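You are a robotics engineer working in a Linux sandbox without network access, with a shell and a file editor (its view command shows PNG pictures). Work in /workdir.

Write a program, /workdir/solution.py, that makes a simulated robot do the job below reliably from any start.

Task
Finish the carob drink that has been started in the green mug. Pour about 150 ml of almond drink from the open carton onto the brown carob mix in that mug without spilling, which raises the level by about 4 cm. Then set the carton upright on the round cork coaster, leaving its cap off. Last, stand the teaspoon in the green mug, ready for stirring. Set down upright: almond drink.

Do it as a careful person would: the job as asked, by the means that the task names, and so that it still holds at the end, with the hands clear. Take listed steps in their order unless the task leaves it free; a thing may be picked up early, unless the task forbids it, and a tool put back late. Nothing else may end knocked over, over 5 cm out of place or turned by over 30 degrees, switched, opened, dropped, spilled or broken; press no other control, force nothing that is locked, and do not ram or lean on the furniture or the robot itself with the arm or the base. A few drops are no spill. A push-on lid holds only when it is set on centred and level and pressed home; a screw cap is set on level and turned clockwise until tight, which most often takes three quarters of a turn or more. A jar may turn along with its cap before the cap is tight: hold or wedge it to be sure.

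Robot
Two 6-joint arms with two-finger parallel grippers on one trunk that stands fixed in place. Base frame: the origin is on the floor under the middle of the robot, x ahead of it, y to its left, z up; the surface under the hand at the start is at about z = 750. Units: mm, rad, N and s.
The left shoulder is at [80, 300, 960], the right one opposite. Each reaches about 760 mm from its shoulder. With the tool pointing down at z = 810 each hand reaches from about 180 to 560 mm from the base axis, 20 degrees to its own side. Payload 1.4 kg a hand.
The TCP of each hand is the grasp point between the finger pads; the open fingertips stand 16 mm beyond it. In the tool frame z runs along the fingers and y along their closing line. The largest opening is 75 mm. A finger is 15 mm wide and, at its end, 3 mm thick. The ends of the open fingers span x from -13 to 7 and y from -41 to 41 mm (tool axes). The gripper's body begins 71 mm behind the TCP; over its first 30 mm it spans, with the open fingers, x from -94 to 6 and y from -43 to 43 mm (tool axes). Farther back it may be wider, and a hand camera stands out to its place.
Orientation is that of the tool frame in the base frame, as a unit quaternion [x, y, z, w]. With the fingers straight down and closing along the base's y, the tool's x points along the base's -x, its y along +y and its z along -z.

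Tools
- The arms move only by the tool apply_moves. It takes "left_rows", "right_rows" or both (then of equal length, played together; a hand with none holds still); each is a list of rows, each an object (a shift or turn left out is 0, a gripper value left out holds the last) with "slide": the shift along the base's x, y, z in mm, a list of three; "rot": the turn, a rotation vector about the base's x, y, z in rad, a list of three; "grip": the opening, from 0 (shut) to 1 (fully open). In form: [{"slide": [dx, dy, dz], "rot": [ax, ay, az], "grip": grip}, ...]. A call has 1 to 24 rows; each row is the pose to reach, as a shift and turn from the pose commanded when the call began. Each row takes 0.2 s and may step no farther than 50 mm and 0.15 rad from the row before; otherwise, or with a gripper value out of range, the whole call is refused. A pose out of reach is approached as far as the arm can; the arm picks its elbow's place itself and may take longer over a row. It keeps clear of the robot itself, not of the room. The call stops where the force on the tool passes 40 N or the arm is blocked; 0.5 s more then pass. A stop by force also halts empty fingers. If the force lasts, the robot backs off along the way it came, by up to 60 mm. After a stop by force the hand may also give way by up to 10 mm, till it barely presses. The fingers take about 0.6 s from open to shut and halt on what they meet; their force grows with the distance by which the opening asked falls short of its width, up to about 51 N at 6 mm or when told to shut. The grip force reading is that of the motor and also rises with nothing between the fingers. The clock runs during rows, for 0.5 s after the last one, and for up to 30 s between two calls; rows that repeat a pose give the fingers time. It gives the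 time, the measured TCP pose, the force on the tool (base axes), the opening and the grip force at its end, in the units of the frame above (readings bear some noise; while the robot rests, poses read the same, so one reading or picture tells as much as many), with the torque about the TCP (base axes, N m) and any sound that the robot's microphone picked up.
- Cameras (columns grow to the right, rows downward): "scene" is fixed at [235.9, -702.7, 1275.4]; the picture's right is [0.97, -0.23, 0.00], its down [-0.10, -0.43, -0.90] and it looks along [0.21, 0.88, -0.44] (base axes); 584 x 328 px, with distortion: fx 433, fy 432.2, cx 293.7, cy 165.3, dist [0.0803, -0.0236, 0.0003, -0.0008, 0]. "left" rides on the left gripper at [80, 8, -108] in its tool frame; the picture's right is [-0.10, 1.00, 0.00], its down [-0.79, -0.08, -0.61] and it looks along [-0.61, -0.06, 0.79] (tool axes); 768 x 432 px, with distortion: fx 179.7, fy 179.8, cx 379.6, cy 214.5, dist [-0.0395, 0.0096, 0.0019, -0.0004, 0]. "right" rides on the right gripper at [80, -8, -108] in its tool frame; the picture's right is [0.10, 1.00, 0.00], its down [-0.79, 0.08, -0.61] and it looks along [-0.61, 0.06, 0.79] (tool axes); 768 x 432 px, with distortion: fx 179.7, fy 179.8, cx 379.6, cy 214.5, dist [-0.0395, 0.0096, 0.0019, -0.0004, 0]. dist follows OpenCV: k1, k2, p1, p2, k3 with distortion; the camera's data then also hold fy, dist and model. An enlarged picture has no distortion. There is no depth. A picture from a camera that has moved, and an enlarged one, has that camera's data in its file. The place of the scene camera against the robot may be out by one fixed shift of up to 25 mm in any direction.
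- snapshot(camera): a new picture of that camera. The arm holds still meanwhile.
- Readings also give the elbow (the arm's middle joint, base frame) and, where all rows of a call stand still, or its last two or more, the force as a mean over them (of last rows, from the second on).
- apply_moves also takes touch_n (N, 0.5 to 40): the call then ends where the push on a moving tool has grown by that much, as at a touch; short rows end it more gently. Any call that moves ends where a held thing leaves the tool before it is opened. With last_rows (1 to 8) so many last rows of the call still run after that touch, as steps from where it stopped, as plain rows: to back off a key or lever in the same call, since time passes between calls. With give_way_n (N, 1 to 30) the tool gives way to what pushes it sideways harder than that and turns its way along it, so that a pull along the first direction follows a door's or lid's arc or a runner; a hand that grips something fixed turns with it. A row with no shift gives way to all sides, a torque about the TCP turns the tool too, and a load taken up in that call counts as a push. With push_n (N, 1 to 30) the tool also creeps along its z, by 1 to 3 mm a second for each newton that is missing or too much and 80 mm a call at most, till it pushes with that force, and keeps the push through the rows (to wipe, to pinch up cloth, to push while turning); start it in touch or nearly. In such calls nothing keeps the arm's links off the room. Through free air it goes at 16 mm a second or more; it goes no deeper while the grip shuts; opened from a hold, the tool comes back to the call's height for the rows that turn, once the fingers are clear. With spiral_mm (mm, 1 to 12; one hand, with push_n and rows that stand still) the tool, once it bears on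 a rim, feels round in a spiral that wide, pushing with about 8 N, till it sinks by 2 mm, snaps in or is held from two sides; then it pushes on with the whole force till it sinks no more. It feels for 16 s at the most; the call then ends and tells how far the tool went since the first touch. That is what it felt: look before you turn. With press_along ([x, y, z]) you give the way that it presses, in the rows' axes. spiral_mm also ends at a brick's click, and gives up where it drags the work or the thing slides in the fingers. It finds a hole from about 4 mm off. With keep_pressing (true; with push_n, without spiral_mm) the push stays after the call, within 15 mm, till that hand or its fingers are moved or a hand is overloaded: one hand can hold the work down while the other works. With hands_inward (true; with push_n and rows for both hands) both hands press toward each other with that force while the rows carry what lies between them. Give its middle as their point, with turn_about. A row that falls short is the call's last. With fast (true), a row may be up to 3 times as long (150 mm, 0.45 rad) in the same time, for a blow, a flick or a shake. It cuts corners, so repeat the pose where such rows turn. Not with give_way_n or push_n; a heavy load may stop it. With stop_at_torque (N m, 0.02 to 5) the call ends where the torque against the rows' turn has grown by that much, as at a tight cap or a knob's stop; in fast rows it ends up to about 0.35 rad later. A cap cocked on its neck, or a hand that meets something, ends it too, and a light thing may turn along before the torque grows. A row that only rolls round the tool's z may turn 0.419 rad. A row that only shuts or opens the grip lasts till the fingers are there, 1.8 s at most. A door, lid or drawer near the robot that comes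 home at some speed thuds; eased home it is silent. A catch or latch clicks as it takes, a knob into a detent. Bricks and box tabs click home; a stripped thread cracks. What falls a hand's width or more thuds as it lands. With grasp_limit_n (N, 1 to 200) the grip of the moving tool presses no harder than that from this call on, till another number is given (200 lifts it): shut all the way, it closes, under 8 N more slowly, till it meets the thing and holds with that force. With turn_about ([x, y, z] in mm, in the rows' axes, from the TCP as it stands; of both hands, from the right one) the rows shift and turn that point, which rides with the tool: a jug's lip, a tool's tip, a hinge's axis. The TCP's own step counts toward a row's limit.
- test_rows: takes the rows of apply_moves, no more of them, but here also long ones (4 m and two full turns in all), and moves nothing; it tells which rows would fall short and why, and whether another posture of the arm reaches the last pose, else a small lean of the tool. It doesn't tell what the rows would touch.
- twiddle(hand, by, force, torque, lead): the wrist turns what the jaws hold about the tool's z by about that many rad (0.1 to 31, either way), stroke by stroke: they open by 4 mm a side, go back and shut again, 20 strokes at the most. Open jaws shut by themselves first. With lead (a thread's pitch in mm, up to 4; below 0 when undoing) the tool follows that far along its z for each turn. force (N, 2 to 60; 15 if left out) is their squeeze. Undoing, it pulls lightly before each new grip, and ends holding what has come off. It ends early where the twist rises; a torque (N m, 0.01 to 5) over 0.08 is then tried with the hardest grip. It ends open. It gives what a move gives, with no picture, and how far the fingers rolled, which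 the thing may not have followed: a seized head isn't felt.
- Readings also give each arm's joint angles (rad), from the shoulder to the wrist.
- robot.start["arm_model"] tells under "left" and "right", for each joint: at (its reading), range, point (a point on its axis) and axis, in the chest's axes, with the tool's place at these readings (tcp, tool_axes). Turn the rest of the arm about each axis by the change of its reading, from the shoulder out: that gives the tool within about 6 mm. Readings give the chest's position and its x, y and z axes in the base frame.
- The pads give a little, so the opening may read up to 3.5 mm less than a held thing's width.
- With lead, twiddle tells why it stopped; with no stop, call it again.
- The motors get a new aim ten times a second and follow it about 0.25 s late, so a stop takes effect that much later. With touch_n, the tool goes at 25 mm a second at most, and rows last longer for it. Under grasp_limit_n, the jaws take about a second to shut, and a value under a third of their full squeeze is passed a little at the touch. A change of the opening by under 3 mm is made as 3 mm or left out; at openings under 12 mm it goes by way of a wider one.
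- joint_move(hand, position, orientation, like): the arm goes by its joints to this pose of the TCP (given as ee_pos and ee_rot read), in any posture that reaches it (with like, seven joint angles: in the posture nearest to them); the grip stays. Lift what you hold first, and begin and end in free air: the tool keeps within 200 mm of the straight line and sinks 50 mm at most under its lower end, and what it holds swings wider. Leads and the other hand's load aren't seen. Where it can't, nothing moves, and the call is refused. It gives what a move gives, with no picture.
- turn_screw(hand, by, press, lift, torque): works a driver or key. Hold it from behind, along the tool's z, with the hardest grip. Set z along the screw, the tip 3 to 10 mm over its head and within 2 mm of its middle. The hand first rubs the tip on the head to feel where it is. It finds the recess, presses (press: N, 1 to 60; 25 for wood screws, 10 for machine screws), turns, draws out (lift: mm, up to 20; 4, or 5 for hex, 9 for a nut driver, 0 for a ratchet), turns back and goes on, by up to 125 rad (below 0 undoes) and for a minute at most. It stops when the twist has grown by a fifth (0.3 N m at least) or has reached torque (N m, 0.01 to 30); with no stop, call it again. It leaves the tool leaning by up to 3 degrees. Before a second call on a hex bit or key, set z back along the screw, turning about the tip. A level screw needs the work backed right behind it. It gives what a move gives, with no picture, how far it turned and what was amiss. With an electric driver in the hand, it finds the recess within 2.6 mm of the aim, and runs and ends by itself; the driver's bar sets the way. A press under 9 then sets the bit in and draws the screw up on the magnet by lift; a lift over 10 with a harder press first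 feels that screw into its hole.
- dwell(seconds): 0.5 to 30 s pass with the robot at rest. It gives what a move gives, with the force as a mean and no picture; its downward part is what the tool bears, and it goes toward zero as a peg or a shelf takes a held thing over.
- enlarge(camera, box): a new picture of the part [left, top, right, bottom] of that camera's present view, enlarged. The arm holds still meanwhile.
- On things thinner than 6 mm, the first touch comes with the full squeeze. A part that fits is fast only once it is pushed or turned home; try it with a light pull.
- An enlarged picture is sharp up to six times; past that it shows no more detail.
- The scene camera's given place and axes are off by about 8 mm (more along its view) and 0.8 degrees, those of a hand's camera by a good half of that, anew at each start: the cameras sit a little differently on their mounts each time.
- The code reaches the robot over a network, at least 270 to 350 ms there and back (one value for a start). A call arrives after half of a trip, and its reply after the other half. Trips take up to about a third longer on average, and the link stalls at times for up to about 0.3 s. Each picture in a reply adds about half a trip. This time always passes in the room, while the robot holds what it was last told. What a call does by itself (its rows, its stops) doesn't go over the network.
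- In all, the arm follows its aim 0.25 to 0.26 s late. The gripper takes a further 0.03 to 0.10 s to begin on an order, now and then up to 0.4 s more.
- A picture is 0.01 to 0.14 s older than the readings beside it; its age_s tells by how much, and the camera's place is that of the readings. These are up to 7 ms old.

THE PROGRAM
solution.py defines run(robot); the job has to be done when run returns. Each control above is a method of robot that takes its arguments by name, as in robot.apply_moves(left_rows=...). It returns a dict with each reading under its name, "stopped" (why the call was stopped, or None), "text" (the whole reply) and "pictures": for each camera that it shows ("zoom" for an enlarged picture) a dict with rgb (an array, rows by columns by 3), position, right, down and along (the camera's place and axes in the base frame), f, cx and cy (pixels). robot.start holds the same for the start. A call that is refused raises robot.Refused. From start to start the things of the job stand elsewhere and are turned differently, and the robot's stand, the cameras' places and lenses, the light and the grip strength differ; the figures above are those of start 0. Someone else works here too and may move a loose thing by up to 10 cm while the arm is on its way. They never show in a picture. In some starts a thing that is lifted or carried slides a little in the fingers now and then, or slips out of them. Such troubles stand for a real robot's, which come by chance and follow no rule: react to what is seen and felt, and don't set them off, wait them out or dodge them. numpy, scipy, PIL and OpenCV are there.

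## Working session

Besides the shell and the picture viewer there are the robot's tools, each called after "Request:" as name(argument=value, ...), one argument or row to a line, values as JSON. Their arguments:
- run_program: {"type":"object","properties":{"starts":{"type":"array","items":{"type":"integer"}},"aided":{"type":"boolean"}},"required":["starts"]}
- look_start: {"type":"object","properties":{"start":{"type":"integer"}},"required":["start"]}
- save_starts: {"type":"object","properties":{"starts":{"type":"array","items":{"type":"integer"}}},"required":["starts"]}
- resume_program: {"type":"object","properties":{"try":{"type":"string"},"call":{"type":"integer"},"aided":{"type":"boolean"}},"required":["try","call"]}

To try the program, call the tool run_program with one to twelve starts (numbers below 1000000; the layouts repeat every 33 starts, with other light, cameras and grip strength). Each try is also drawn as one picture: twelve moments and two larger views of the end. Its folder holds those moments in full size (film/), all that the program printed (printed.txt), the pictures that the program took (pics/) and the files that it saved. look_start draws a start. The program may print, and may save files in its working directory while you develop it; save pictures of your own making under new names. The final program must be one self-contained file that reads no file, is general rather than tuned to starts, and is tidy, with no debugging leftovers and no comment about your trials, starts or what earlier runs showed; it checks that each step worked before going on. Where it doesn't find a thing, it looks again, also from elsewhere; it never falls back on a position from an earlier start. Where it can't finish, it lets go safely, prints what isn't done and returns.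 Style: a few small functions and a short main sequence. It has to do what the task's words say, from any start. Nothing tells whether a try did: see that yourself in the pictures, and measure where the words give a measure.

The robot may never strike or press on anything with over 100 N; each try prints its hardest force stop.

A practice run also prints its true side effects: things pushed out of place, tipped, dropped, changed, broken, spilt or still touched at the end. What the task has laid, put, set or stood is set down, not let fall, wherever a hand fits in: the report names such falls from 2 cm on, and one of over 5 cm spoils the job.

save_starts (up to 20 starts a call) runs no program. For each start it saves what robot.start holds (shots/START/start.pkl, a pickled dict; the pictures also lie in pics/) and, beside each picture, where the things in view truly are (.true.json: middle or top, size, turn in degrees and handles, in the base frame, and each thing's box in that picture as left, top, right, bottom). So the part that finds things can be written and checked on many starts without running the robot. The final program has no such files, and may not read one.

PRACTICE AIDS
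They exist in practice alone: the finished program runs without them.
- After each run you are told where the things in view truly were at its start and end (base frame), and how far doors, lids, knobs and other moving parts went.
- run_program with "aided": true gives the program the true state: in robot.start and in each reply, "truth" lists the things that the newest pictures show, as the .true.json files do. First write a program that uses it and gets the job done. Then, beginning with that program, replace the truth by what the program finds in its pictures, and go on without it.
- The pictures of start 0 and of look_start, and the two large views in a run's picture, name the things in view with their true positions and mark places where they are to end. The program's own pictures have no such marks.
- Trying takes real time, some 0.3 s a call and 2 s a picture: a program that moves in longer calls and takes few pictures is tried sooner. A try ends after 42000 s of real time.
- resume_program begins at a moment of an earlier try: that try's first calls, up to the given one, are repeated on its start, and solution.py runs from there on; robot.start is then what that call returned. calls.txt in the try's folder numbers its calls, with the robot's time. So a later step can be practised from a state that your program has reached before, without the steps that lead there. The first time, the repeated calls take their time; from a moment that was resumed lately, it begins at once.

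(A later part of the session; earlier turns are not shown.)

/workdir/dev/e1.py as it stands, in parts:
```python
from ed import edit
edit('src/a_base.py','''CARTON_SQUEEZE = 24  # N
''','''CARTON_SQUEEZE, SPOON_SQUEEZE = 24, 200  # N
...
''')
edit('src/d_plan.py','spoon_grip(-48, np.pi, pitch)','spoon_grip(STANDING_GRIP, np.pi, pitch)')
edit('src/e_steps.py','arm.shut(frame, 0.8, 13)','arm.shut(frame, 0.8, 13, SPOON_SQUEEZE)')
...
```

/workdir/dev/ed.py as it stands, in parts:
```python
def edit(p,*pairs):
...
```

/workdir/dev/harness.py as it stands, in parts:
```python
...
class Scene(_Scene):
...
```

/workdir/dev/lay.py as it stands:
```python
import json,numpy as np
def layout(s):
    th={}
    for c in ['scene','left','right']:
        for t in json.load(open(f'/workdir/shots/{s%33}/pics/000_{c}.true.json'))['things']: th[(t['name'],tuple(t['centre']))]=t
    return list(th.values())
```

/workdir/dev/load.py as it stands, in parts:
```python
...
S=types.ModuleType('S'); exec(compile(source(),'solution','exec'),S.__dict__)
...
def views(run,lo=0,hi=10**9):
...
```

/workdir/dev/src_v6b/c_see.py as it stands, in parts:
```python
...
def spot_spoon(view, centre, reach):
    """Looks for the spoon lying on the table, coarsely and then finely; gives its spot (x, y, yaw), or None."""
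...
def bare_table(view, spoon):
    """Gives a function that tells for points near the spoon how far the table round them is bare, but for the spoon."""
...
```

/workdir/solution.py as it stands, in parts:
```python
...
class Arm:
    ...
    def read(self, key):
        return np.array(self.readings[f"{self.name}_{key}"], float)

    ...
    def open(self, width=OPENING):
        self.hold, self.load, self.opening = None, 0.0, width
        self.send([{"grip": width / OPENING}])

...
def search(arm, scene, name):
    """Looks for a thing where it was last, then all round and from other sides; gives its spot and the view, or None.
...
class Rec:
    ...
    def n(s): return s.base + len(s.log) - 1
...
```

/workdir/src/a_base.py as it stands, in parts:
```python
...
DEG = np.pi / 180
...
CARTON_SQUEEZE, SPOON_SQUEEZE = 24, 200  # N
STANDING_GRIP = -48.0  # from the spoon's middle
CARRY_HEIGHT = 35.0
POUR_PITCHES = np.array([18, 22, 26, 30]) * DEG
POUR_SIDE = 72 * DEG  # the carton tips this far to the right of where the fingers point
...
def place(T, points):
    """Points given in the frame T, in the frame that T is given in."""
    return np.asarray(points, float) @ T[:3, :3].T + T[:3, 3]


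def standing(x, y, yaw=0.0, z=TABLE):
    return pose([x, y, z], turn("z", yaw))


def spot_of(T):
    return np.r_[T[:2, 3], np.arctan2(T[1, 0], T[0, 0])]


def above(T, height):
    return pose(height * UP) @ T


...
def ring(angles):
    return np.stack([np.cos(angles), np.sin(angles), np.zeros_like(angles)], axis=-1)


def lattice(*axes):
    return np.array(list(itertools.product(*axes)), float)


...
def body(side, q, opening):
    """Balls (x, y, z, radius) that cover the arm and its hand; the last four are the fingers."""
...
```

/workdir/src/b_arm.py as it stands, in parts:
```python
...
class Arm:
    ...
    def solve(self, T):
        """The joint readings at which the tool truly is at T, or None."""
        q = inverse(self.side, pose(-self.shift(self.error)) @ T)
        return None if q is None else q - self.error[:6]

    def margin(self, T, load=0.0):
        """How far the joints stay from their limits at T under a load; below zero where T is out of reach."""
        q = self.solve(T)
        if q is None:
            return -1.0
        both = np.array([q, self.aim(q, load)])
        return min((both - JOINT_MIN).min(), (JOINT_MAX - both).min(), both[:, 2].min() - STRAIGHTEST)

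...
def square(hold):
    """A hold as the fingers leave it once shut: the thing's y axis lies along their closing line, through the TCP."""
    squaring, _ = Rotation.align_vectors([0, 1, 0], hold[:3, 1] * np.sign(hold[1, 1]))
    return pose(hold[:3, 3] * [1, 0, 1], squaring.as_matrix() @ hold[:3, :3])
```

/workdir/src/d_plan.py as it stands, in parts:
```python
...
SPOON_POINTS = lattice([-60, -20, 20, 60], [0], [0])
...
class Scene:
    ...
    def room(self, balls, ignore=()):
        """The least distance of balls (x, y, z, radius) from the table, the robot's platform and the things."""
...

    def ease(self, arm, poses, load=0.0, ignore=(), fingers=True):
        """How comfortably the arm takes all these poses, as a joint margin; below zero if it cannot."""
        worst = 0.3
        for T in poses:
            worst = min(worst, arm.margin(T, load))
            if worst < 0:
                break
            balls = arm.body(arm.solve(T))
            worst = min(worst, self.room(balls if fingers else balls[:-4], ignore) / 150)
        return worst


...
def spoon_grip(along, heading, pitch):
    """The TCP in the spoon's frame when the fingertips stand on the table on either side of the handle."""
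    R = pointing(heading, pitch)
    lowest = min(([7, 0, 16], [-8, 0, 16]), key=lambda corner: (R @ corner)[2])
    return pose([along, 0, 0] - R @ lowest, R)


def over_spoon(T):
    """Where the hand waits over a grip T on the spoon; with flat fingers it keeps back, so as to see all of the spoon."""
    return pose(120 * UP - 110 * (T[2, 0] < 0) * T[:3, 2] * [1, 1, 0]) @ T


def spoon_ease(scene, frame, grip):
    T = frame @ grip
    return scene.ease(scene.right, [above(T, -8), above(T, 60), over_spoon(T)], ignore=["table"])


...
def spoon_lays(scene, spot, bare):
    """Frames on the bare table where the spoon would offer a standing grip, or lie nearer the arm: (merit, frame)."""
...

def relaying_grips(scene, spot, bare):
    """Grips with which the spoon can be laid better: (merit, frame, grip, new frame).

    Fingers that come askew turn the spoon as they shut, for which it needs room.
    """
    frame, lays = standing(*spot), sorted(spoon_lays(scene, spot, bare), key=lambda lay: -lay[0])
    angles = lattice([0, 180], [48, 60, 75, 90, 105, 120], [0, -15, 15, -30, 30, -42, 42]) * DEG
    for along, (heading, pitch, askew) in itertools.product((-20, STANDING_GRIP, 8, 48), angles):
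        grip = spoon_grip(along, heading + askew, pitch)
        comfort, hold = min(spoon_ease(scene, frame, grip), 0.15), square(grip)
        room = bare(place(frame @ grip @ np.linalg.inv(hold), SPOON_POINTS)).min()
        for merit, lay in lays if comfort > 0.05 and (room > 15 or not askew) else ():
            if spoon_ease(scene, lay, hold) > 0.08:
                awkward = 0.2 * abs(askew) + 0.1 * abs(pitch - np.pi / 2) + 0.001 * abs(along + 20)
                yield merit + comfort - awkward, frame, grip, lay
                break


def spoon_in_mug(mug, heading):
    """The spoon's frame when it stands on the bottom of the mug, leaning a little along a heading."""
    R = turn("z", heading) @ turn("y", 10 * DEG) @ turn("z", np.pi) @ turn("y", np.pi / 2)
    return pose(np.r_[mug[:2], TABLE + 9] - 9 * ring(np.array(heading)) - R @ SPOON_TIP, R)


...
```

```bash
cd /workdir/dev; cat ../runs/050_start380/trace.txt | cut -c1-150 | head -14; cat > t_n3.py <<'E'
from load import *
import cv2
np.set_printoptions(precision=2,suppress=True,linewidth=200)
V,P=views('048_start380',355,363)
v=V[362]; sc=S.Scene.__new__(S.Scene); sc.left,sc.right=sc.arms=[v.p.arms['left'],v.p.arms['right']]; sc.spots=dict(v.p.spots); sc.handle=55*S.ring(np.array(-118*S.DEG))[:2]; sc.right.opening=46
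spot=S.spot_spoon(v,np.array([492.,-74]),110); print(spot,np.degrees(spot[2]),sc.spots)
bare=S.bare_table(v,spot); lays=list(S.spoon_lays(sc,spot,bare)); print('lays',len(lays)); F=S.standing(*spot); o=[]
for along in (-55,-48,-20,8,48):
    for h,p,a in S.lattice([0,180],[48,60,75,90,105,120],[0,-15,15,-30,30,-42,42]):
        g=S.spoon_grip(along,(h+a)*S.DEG,p*S.DEG); T=F@g
        if min(sc.right.margin(S.above(T,z)) for z in (-8,60))>0.05:
            B=sc.right.body(sc.right.solve(T)); r=[sc.room(b[None],['table']) for b in B]; i=int(np.argmin(r))
            o.append((round(float(S.spoon_ease(sc,F,g)),2),round(r[i]),along,int(h),int(p),int(a),i-len(B),float(bare(S.place(T@np.linalg.inv(S.square(g)),S.SPOON_POINTS)).min())))
for x in sorted(o)[::-1][:12]: print(x)
G=S.lattice(spot[0]+np.arange(250,-250,-1.),spot[1]+np.arange(250,-250,-1.),[0]); room=bare(G).reshape(500,500)
im=cv2.cvtColor(np.uint8(np.clip(room*4,0,255)),cv2.COLOR_GRAY2BGR); rgb=v.lens['rgb'][...,::-1]
cv2.imwrite('m.png',np.hstack([im,cv2.resize(rgb,(int(500*rgb.shape[1]/rgb.shape[0]),500))]))
E
python3 t_n3.py
```

```text
[355] > stand_spoon t=609.0
[356] > take_spoon t=610.4
[358] sight right mug [497.   5.] 
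[358] handle_offset -115.0
[361] spoon score 0.82
[361] sight right spoon [492. -74.] 
[363] spoon score 0.82
[363] sight right spoon [489. -72.] 
[363] take_spoon raised no way was found to grip the spoon
[363] stand_spoon raised no way was found to grip the spoon
[363] > let_go t=
[367] > stand_spoon t=629.0
[368] > take_spoon t=630.3
[370] sight right mug [497.   4.] 
[490.5  -73.     0.51] 28.999999999999996 {'coaster': array([430.31, 290.54,   0.  ]), 'mug': array([497.16,   4.78,   0.  ]), 'carton': array([439.34, 294.13,   2.79]), 'spoon': array([ 530.86, -118.64,    1.47])}
lays 38
(0.07, 11, -55, 0, 48, 30, -9, 0.0)
(0.06, 9, -55, 0, 48, 42, -10, 0.0)
(0.03, 5, -48, 0, 48, 42, -10, 1.909999966621399)
(0.03, 5, -55, 0, 48, 15, -9, 0.0)
(0.03, 4, -48, 0, 48, 30, -9, 3.819999933242798)
(-0.0, 0, -55, 0, 48, 0, -9, 30.12459945678711)
(-0.01, -2, -48, 0, 48, 15, -9, 2.738600015640259)
(-0.03, -3, -55, 0, 48, -15, -9, 51.64019775390625)
(-0.05, -3, -48, 0, 48, 0, -9, 30.12459945678711)
(-0.06, -3, -55, 0, 48, -30, -9, 65.90900421142578)
(-0.07, -3, -20, 0, 48, 42, -10, 0.0)
(-0.07, -3, -48, 0, 48, -15, -9, 49.73019790649414)
```

View /workdir/dev/m.png

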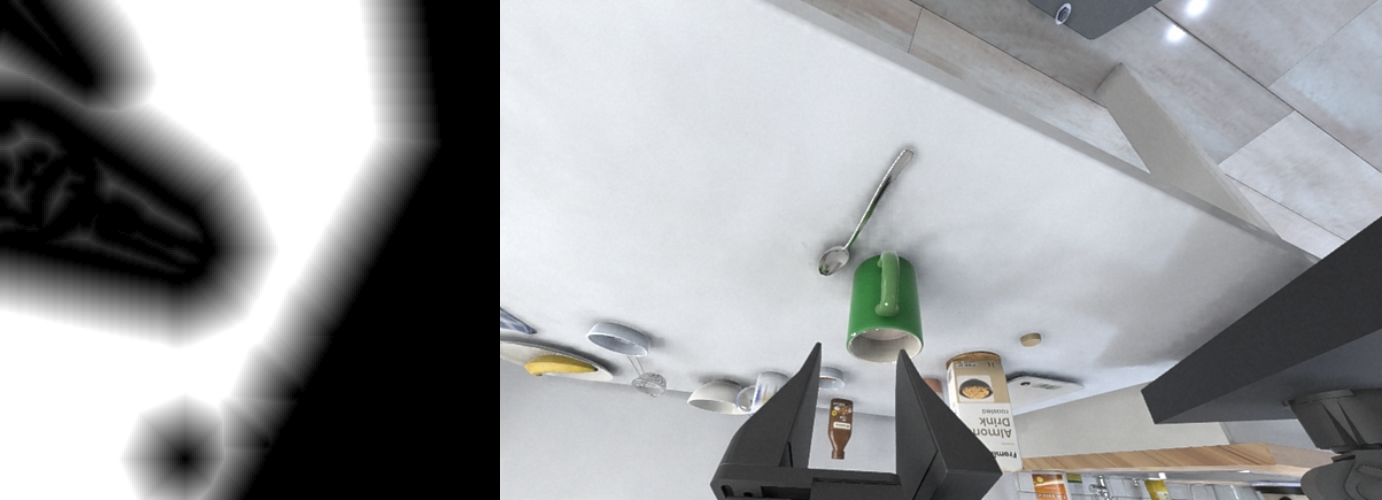

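```bash
cd /workdir/dev; python3 - <<'E'
from ed import edit
edit('src/a_base.py',
'''STANDING_GRIP = -48.0  # from the spoon's middle
''','''STANDING_GRIP = -48.0  # from the spoon's middle
RELAYING_GRIPS = (-20.0, -56.0, 8.0, 48.0)  # likewise, the surest first; the others serve where there is little room
''')
edit('src/d_plan.py',
'def ease(self, arm, poses, load=0.0, ignore=(), fingers=True):','def ease(self, arm, poses, load=0.0, ignore=(), fingers=True, slack=0.0):',
'worst = min(worst, self.room(balls if fingers else balls[:-4], ignore) / 150)','worst = min(worst, (self.room(balls if fingers else balls[:-4], ignore) + slack) / 150)',
'def spoon_ease(scene, frame, grip):','def spoon_ease(scene, frame, grip, slack=0.0):',
'over_spoon(T)], ignore=["table"])','over_spoon(T)], ignore=["table"], slack=slack)',
('def relaying_grips(','def spoon_in_mug('),
'''def relaying_grips(scene, spot, bare):
    """Grips with which the spoon can be laid better: (merit, frame, grip, new frame).

    Fingers that come askew turn the spoon as they shut, for which it needs room. The balls round the hand are generous,
    so the grips of last resort are allowed some slack.
    """
    frame, lays = standing(*spot), sorted(spoon_lays(scene, spot, bare), key=lambda lay: -lay[0])
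    angles = lattice([0, 180], [48, 60, 75, 90, 105, 120], [0, -15, 15, -30, 30, -42, 42]) * DEG
    for (rank, along), (heading, pitch, askew) in itertools.product(enumerate(RELAYING_GRIPS), angles):
        grip = spoon_grip(along, heading + askew, pitch)
        comfort, hold = min(spoon_ease(scene, frame, grip, 10 if rank else 0), 0.15), square(grip)
        room = bare(place(frame @ grip @ np.linalg.inv(hold), SPOON_POINTS)).min()
        for merit, lay in lays if comfort > 0.05 and (room > 15 or not askew) else ():
            if spoon_ease(scene, lay, hold) > 0.08:
                yield merit + comfort - rank - 0.2 * abs(askew) - 0.1 * abs(pitch - np.pi / 2), frame, grip, lay
                break


''')
E
cat >> t_n3.py <<'E'
import time; t=time.time()
for s in (spot,np.array([489,-72,0.47]),np.array([492,-74,0.47]),np.array([592,-70,1.0])):
    o=list(S.relaying_grips(sc,s,S.bare_table(v,s))); print(len(o),round(time.time()-t,1),[(round(x[0],2),x[2][:3,3],x[2][:3,2],S.spot_of(x[3])) for x in sorted(o,key=lambda x:-x[0])[:1]])
E
export OMP_NUM_THREADS=1; python3 t_n3.py | tail -4
cd /workdir; cat src/[a-y]_*.py > solution.py; python3 - <<'E'
import ast,re
s=open('/workdir/solution.py').read(); t=ast.parse(s)
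print('lines',s.count('\n'),'longest',max(map(len,s.split('\n'))))
names=[n.name for n in ast.walk(t) if isinstance(n,(ast.FunctionDef,ast.ClassDef))]+[x.id for n in t.body if isinstance(n,ast.Assign) for y in n.targets for x in ast.walk(y) if isinstance(x,ast.Name)]+[a.asname or a.name for n in t.body if isinstance(n,(ast.Import,ast.ImportFrom)) for a in n.names]
print('unused',[n for n in names if len(re.findall(r'\b'+n+r'\b',s))<2], 'time.' in s, [l for l in s.split('\n') if re.search(r'\btime\.',l)])
import builtins; g={}; exec(s,g)
loc={x.id for x in ast.walk(t) if isinstance(x,ast.Name) and isinstance(x.ctx,ast.Store)}|{a.arg for a in ast.walk(t) if isinstance(a,ast.arg)}|set(names)|{'trouble'}
print('undefined',{x.id for x in ast.walk(t) if isinstance(x,ast.Name) and x.id not in loc and x.id not in g and not hasattr(builtins,x.id)})
print([l for l in s.split('\n') if re.search(r'(?<![.\w])open\(|pickle|truth',l)])
E
```

```text
1 0.8 [(np.float64(-0.76), array([-61.5 ,   0.  ,  16.57]), array([ 0.67,  0.  , -0.74]), array([445.5 , -73.  ,   1.83]))]
1 1.5 [(np.float64(-0.76), array([-61.5 ,   0.  ,  16.57]), array([ 0.67,  0.  , -0.74]), array([444.  , -72.  ,  -0.52]))]
1 2.2 [(np.float64(-0.77), array([-61.5 ,   0.  ,  16.57]), array([ 0.67,  0.  , -0.74]), array([447.  , -74.  ,   1.83]))]
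29 2.8 [(np.float64(0.33), array([-21.94,   0.  ,  17.36]), array([ 0.5 ,  0.  , -0.87]), array([ 592.  , -165.  ,    1.31]))]
lines 1598 longest 125
unused [] False []
undefined set()
['    def open(self, width=OPENING):']
```

```bash
cd /workdir; sed -i '/^import time$/d' src/a_base.py; cat src/[a-y]_*.py > solution.py; python3 -c "import solution; print('ok')"; cp -r src dev/src_v7; grep -n "\btime\b" solution.py | cut -c1-140
```

```text
ok
1347:    """Reads the resting level in the mug, and at the first time sets its goal; False if it is not seen."""
```

Request:
run_program(
  starts=[387,388,389,390],
)

```text
start 387: the program ran to its end; ended at 261 s after 134 calls; force stops 0; side effects: none; picture: runs/051_start387/film.png
truly, at the start (base frame, mm): almond drink carton middle [447.0, 139.0, 851.0], turned 59.0 degrees; mug middle [603.0, -38.0, 797.0], turned 3.0 degrees; coaster middle [588.0, 72.0, 753.0], turned -174.0 degrees; teaspoon middle [428.0, -51.0, 757.0], turned 105.0 degrees; lid middle [400.0, 370.0, 755.0], turned -90.0 degrees; kitchen scale tare button middle [522.0, 491.0, 769.0], slid to -0.0 (shut 0.0, open 2.0); lid middle [685.0, 264.0, 849.0], turned -75.0 degrees; carob jar middle [685.0, 264.0, 801.0], turned -75.0 degrees; small dish middle [685.0, -356.0, 763.0], turned -90.0 degrees; napkin middle [611.0, -526.0, 752.0], its own corners [[539.0, -441.0, 751.0], [536.0, -453.0, 752.0], [544.0, -450.0, 753.0], [546.0, -449.0, 755.0]], 27% lying open; kitchen scale middle [605.0, 550.0, 759.0], turned -87.0 degrees; small dish middle [725.0, 29.0, 763.0], turned -90.0 degrees
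truly, at the end (base frame, mm): almond drink carton middle [583.0, 74.0, 857.0], turned -23.0 degrees; mug middle [603.0, -38.0, 797.0], turned 4.0 degrees; coaster middle [588.0, 72.0, 753.0], turned -174.0 degrees; teaspoon middle [589.0, -19.0, 820.0], turned -104.0 degrees; lid middle [400.0, 370.0, 755.0], turned -90.0 degrees; kitchen scale tare button middle [522.0, 491.0, 769.0], slid to -0.0 (shut 0.0, open 2.0)
truly, parts that move: kitchen scale tare button slides from 0 (shut) to 2 (open) mm: -0 at the start, -0 to -0 on the way, -0 at the end; syrup bottle flip lid turns from 0 (shut) to 150 (open) degrees: -0 at the start, -0 to -0 on the way, -0 at the end
Done: the level has risen by 39 mm, the carton is on the coaster and the spoon stands in the mug.

start 388: the program ran to its end; ended at 259 s after 151 calls; force stops 0; side effects: none; picture: runs/051_start388/film.png
truly, at the start (base frame, mm): almond drink carton middle [483.0, 217.0, 851.0], turned 152.0 degrees; mug middle [382.0, 76.0, 797.0], turned 107.0 degrees; coaster middle [544.0, 47.0, 753.0], turned -160.0 degrees; teaspoon middle [491.0, -199.0, 757.0], turned -156.0 degrees; lid middle [350.0, 370.0, 755.0], turned -90.0 degrees; small dish middle [635.0, -334.0, 763.0], turned -90.0 degrees; kitchen scale tare button middle [472.0, 491.0, 769.0], slid to -0.0 (shut 0.0, open 2.0); napkin middle [561.0, -526.0, 752.0], its own corners [[489.0, -441.0, 751.0], [486.0, -453.0, 752.0], [494.0, -450.0, 753.0], [496.0, -449.0, 755.0]], 27% lying open; lid middle [635.0, 286.0, 849.0], turned -75.0 degrees; carob jar middle [635.0, 286.0, 801.0], turned -75.0 degrees; kitchen scale middle [555.0, 550.0, 759.0], turned -87.0 degrees; painted mug middle [750.0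, -87.0, 801.0], turned -90.0 degrees
truly, at the end (base frame, mm): almond drink carton middle [549.0, 44.0, 857.0], turned 123.0 degrees; mug middle [382.0, 76.0, 797.0], turned 107.0 degrees; coaster middle [544.0, 47.0, 753.0], turned -161.0 degrees; teaspoon middle [399.0, 75.0, 820.0], turned -132.0 degrees; lid middle [350.0, 370.0, 755.0], turned -90.0 degrees; kitchen scale tare button middle [472.0, 491.0, 769.0], slid to -0.0 (shut 0.0, open 2.0)
truly, parts that move: kitchen scale tare button slides from 0 (shut) to 2 (open) mm: -0 at the start, -0 to -0 on the way, -0 at the end; syrup bottle flip lid turns from 0 (shut) to 150 (open) degrees: -0 at the start, -0 to -0 on the way, -0 at the end
Done: the level has risen by 39 mm, the carton is on the coaster and the spoon stands in the mug.

start 389: the program ran to its end; ended at 1140 s after 645 calls; force stops 0; side effects: teaspoon was dropped, not set down; picture: runs/051_start389/film.png
truly, at the start (base frame, mm): almond drink carton middle [396.0, 131.0, 851.0], turned 69.0 degrees; mug middle [450.0, 18.0, 797.0], turned 175.0 degrees; coaster middle [544.0, 218.0, 753.0], turned -164.0 degrees; teaspoon middle [370.0, -293.0, 757.0], turned 7.0 degrees; lid middle [400.0, 320.0, 755.0], turned -90.0 degrees; kitchen scale tare button middle [522.0, 441.0, 769.0], slid to -0.0 (shut 0.0, open 2.0); lid middle [685.0, 238.0, 849.0], turned -75.0 degrees; carob jar middle [685.0, 238.0, 801.0], turned -75.0 degrees; kitchen scale middle [605.0, 500.0, 759.0], turned -87.0 degrees; small dish middle [685.0, -382.0, 763.0], turned -90.0 degrees; napkin middle [611.0, -576.0, 752.0], its own corners [[539.0, -491.0, 751.0], [536.0, -503.0, 752.0], [544.0, -500.0, 753.0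], [546.0, -499.0, 755.0]], 27% lying open; painted mug middle [800.0, -135.0, 801.0], turned -90.0 degrees
truly, at the end (base frame, mm): almond drink carton middle [545.0, 218.0, 857.0], turned -8.0 degrees; mug middle [450.0, 18.0, 797.0], turned 175.0 degrees; coaster middle [544.0, 218.0, 753.0], turned -165.0 degrees; teaspoon middle [483.0, 24.0, 818.0], turned 180.0 degrees; lid middle [400.0, 320.0, 755.0], turned -90.0 degrees; kitchen scale tare button middle [522.0, 441.0, 769.0], slid to -0.0 (shut 0.0, open 2.0)
truly, parts that move: kitchen scale tare button slides from 0 (shut) to 2 (open) mm: -0 at the start, -0 to -0 on the way, -0 at the end; syrup bottle flip lid turns from 0 (shut) to 150 (open) degrees: -0 at the start, -0 to -0 on the way, -0 at the end
stand_spoon: the right hand lost what it held
stand_spoon: the spoon was not found
stand_spoon: the spoon was not found
stand_spoon: the spoon was not found
stand_spoon: the spoon was not found
stand_spoon: the spoon was not found
stand_spoon: the spoon was not found
stand_spoon: the spoon was not found
stand_spoon: the spoon was not found
stand_spoon: the spoon was not found
Not done: standing the spoon in the mug

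start 390: the program ran to its end; ended at 952 s after 543 calls; force stops 0; side effects: none; picture: runs/051_start390/film.png
truly, at the start (base frame, mm): almond drink carton middle [476.0, 183.0, 851.0], turned -10.0 degrees; mug middle [503.0, 33.0, 797.0], turned 102.0 degrees; coaster middle [609.0, 192.0, 753.0], turned 27.0 degrees; teaspoon middle [526.0, -219.0, 757.0], turned 7.0 degrees; lid middle [400.0, 370.0, 755.0], turned -90.0 degrees; kitchen scale tare button middle [522.0, 491.0, 769.0], slid to -0.0 (shut 0.0, open 2.0); lid middle [724.0, 325.0, 849.0], turned -75.0 degrees; napkin middle [611.0, -526.0, 752.0], its own corners [[539.0, -441.0, 751.0], [536.0, -453.0, 752.0], [544.0, -450.0, 753.0], [546.0, -449.0, 755.0]], 27% lying open; carob jar middle [724.0, 325.0, 801.0], turned -75.0 degrees; kitchen scale middle [605.0, 550.0, 759.0], turned -87.0 degrees; small dish middle [724.0, -295.0, 763.0], turned -90.0 degrees; small dish middle [764.0, 90.0, 763.0], turned -90.0 degrees
truly, at the end (base frame, mm): almond drink carton middle [604.0, 186.0, 857.0], turned -11.0 degrees; mug middle [503.0, 33.0, 797.0], turned 102.0 degrees; coaster middle [609.0, 192.0, 753.0], turned 27.0 degrees; teaspoon middle [519.0, 33.0, 821.0], turned -169.0 degrees; lid middle [400.0, 370.0, 755.0], turned -90.0 degrees; kitchen scale tare button middle [522.0, 491.0, 769.0], slid to -0.0 (shut 0.0, open 2.0)
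truly, parts that move: kitchen scale tare button slides from 0 (shut) to 2 (open) mm: -0 at the start, -0 to -0 on the way, -0 at the end; syrup bottle flip lid turns from 0 (shut) to 150 (open) degrees: -0 at the start, -0 to -0 on the way, -0 at the end
stand_spoon: the right hand lost what it held
stand_spoon: the right hand lost what it held
stand_spoon: the right hand lost what it held
stand_spoon: the right hand lost what it held
stand_spoon: the spoon was not found
stand_spoon: the spoon was not found
stand_spoon: the spoon was not found
stand_spoon: the spoon was not found
stand_spoon: the spoon was not found
stand_spoon: the spoon was not found
Not done: standing the spoon in the mug
```

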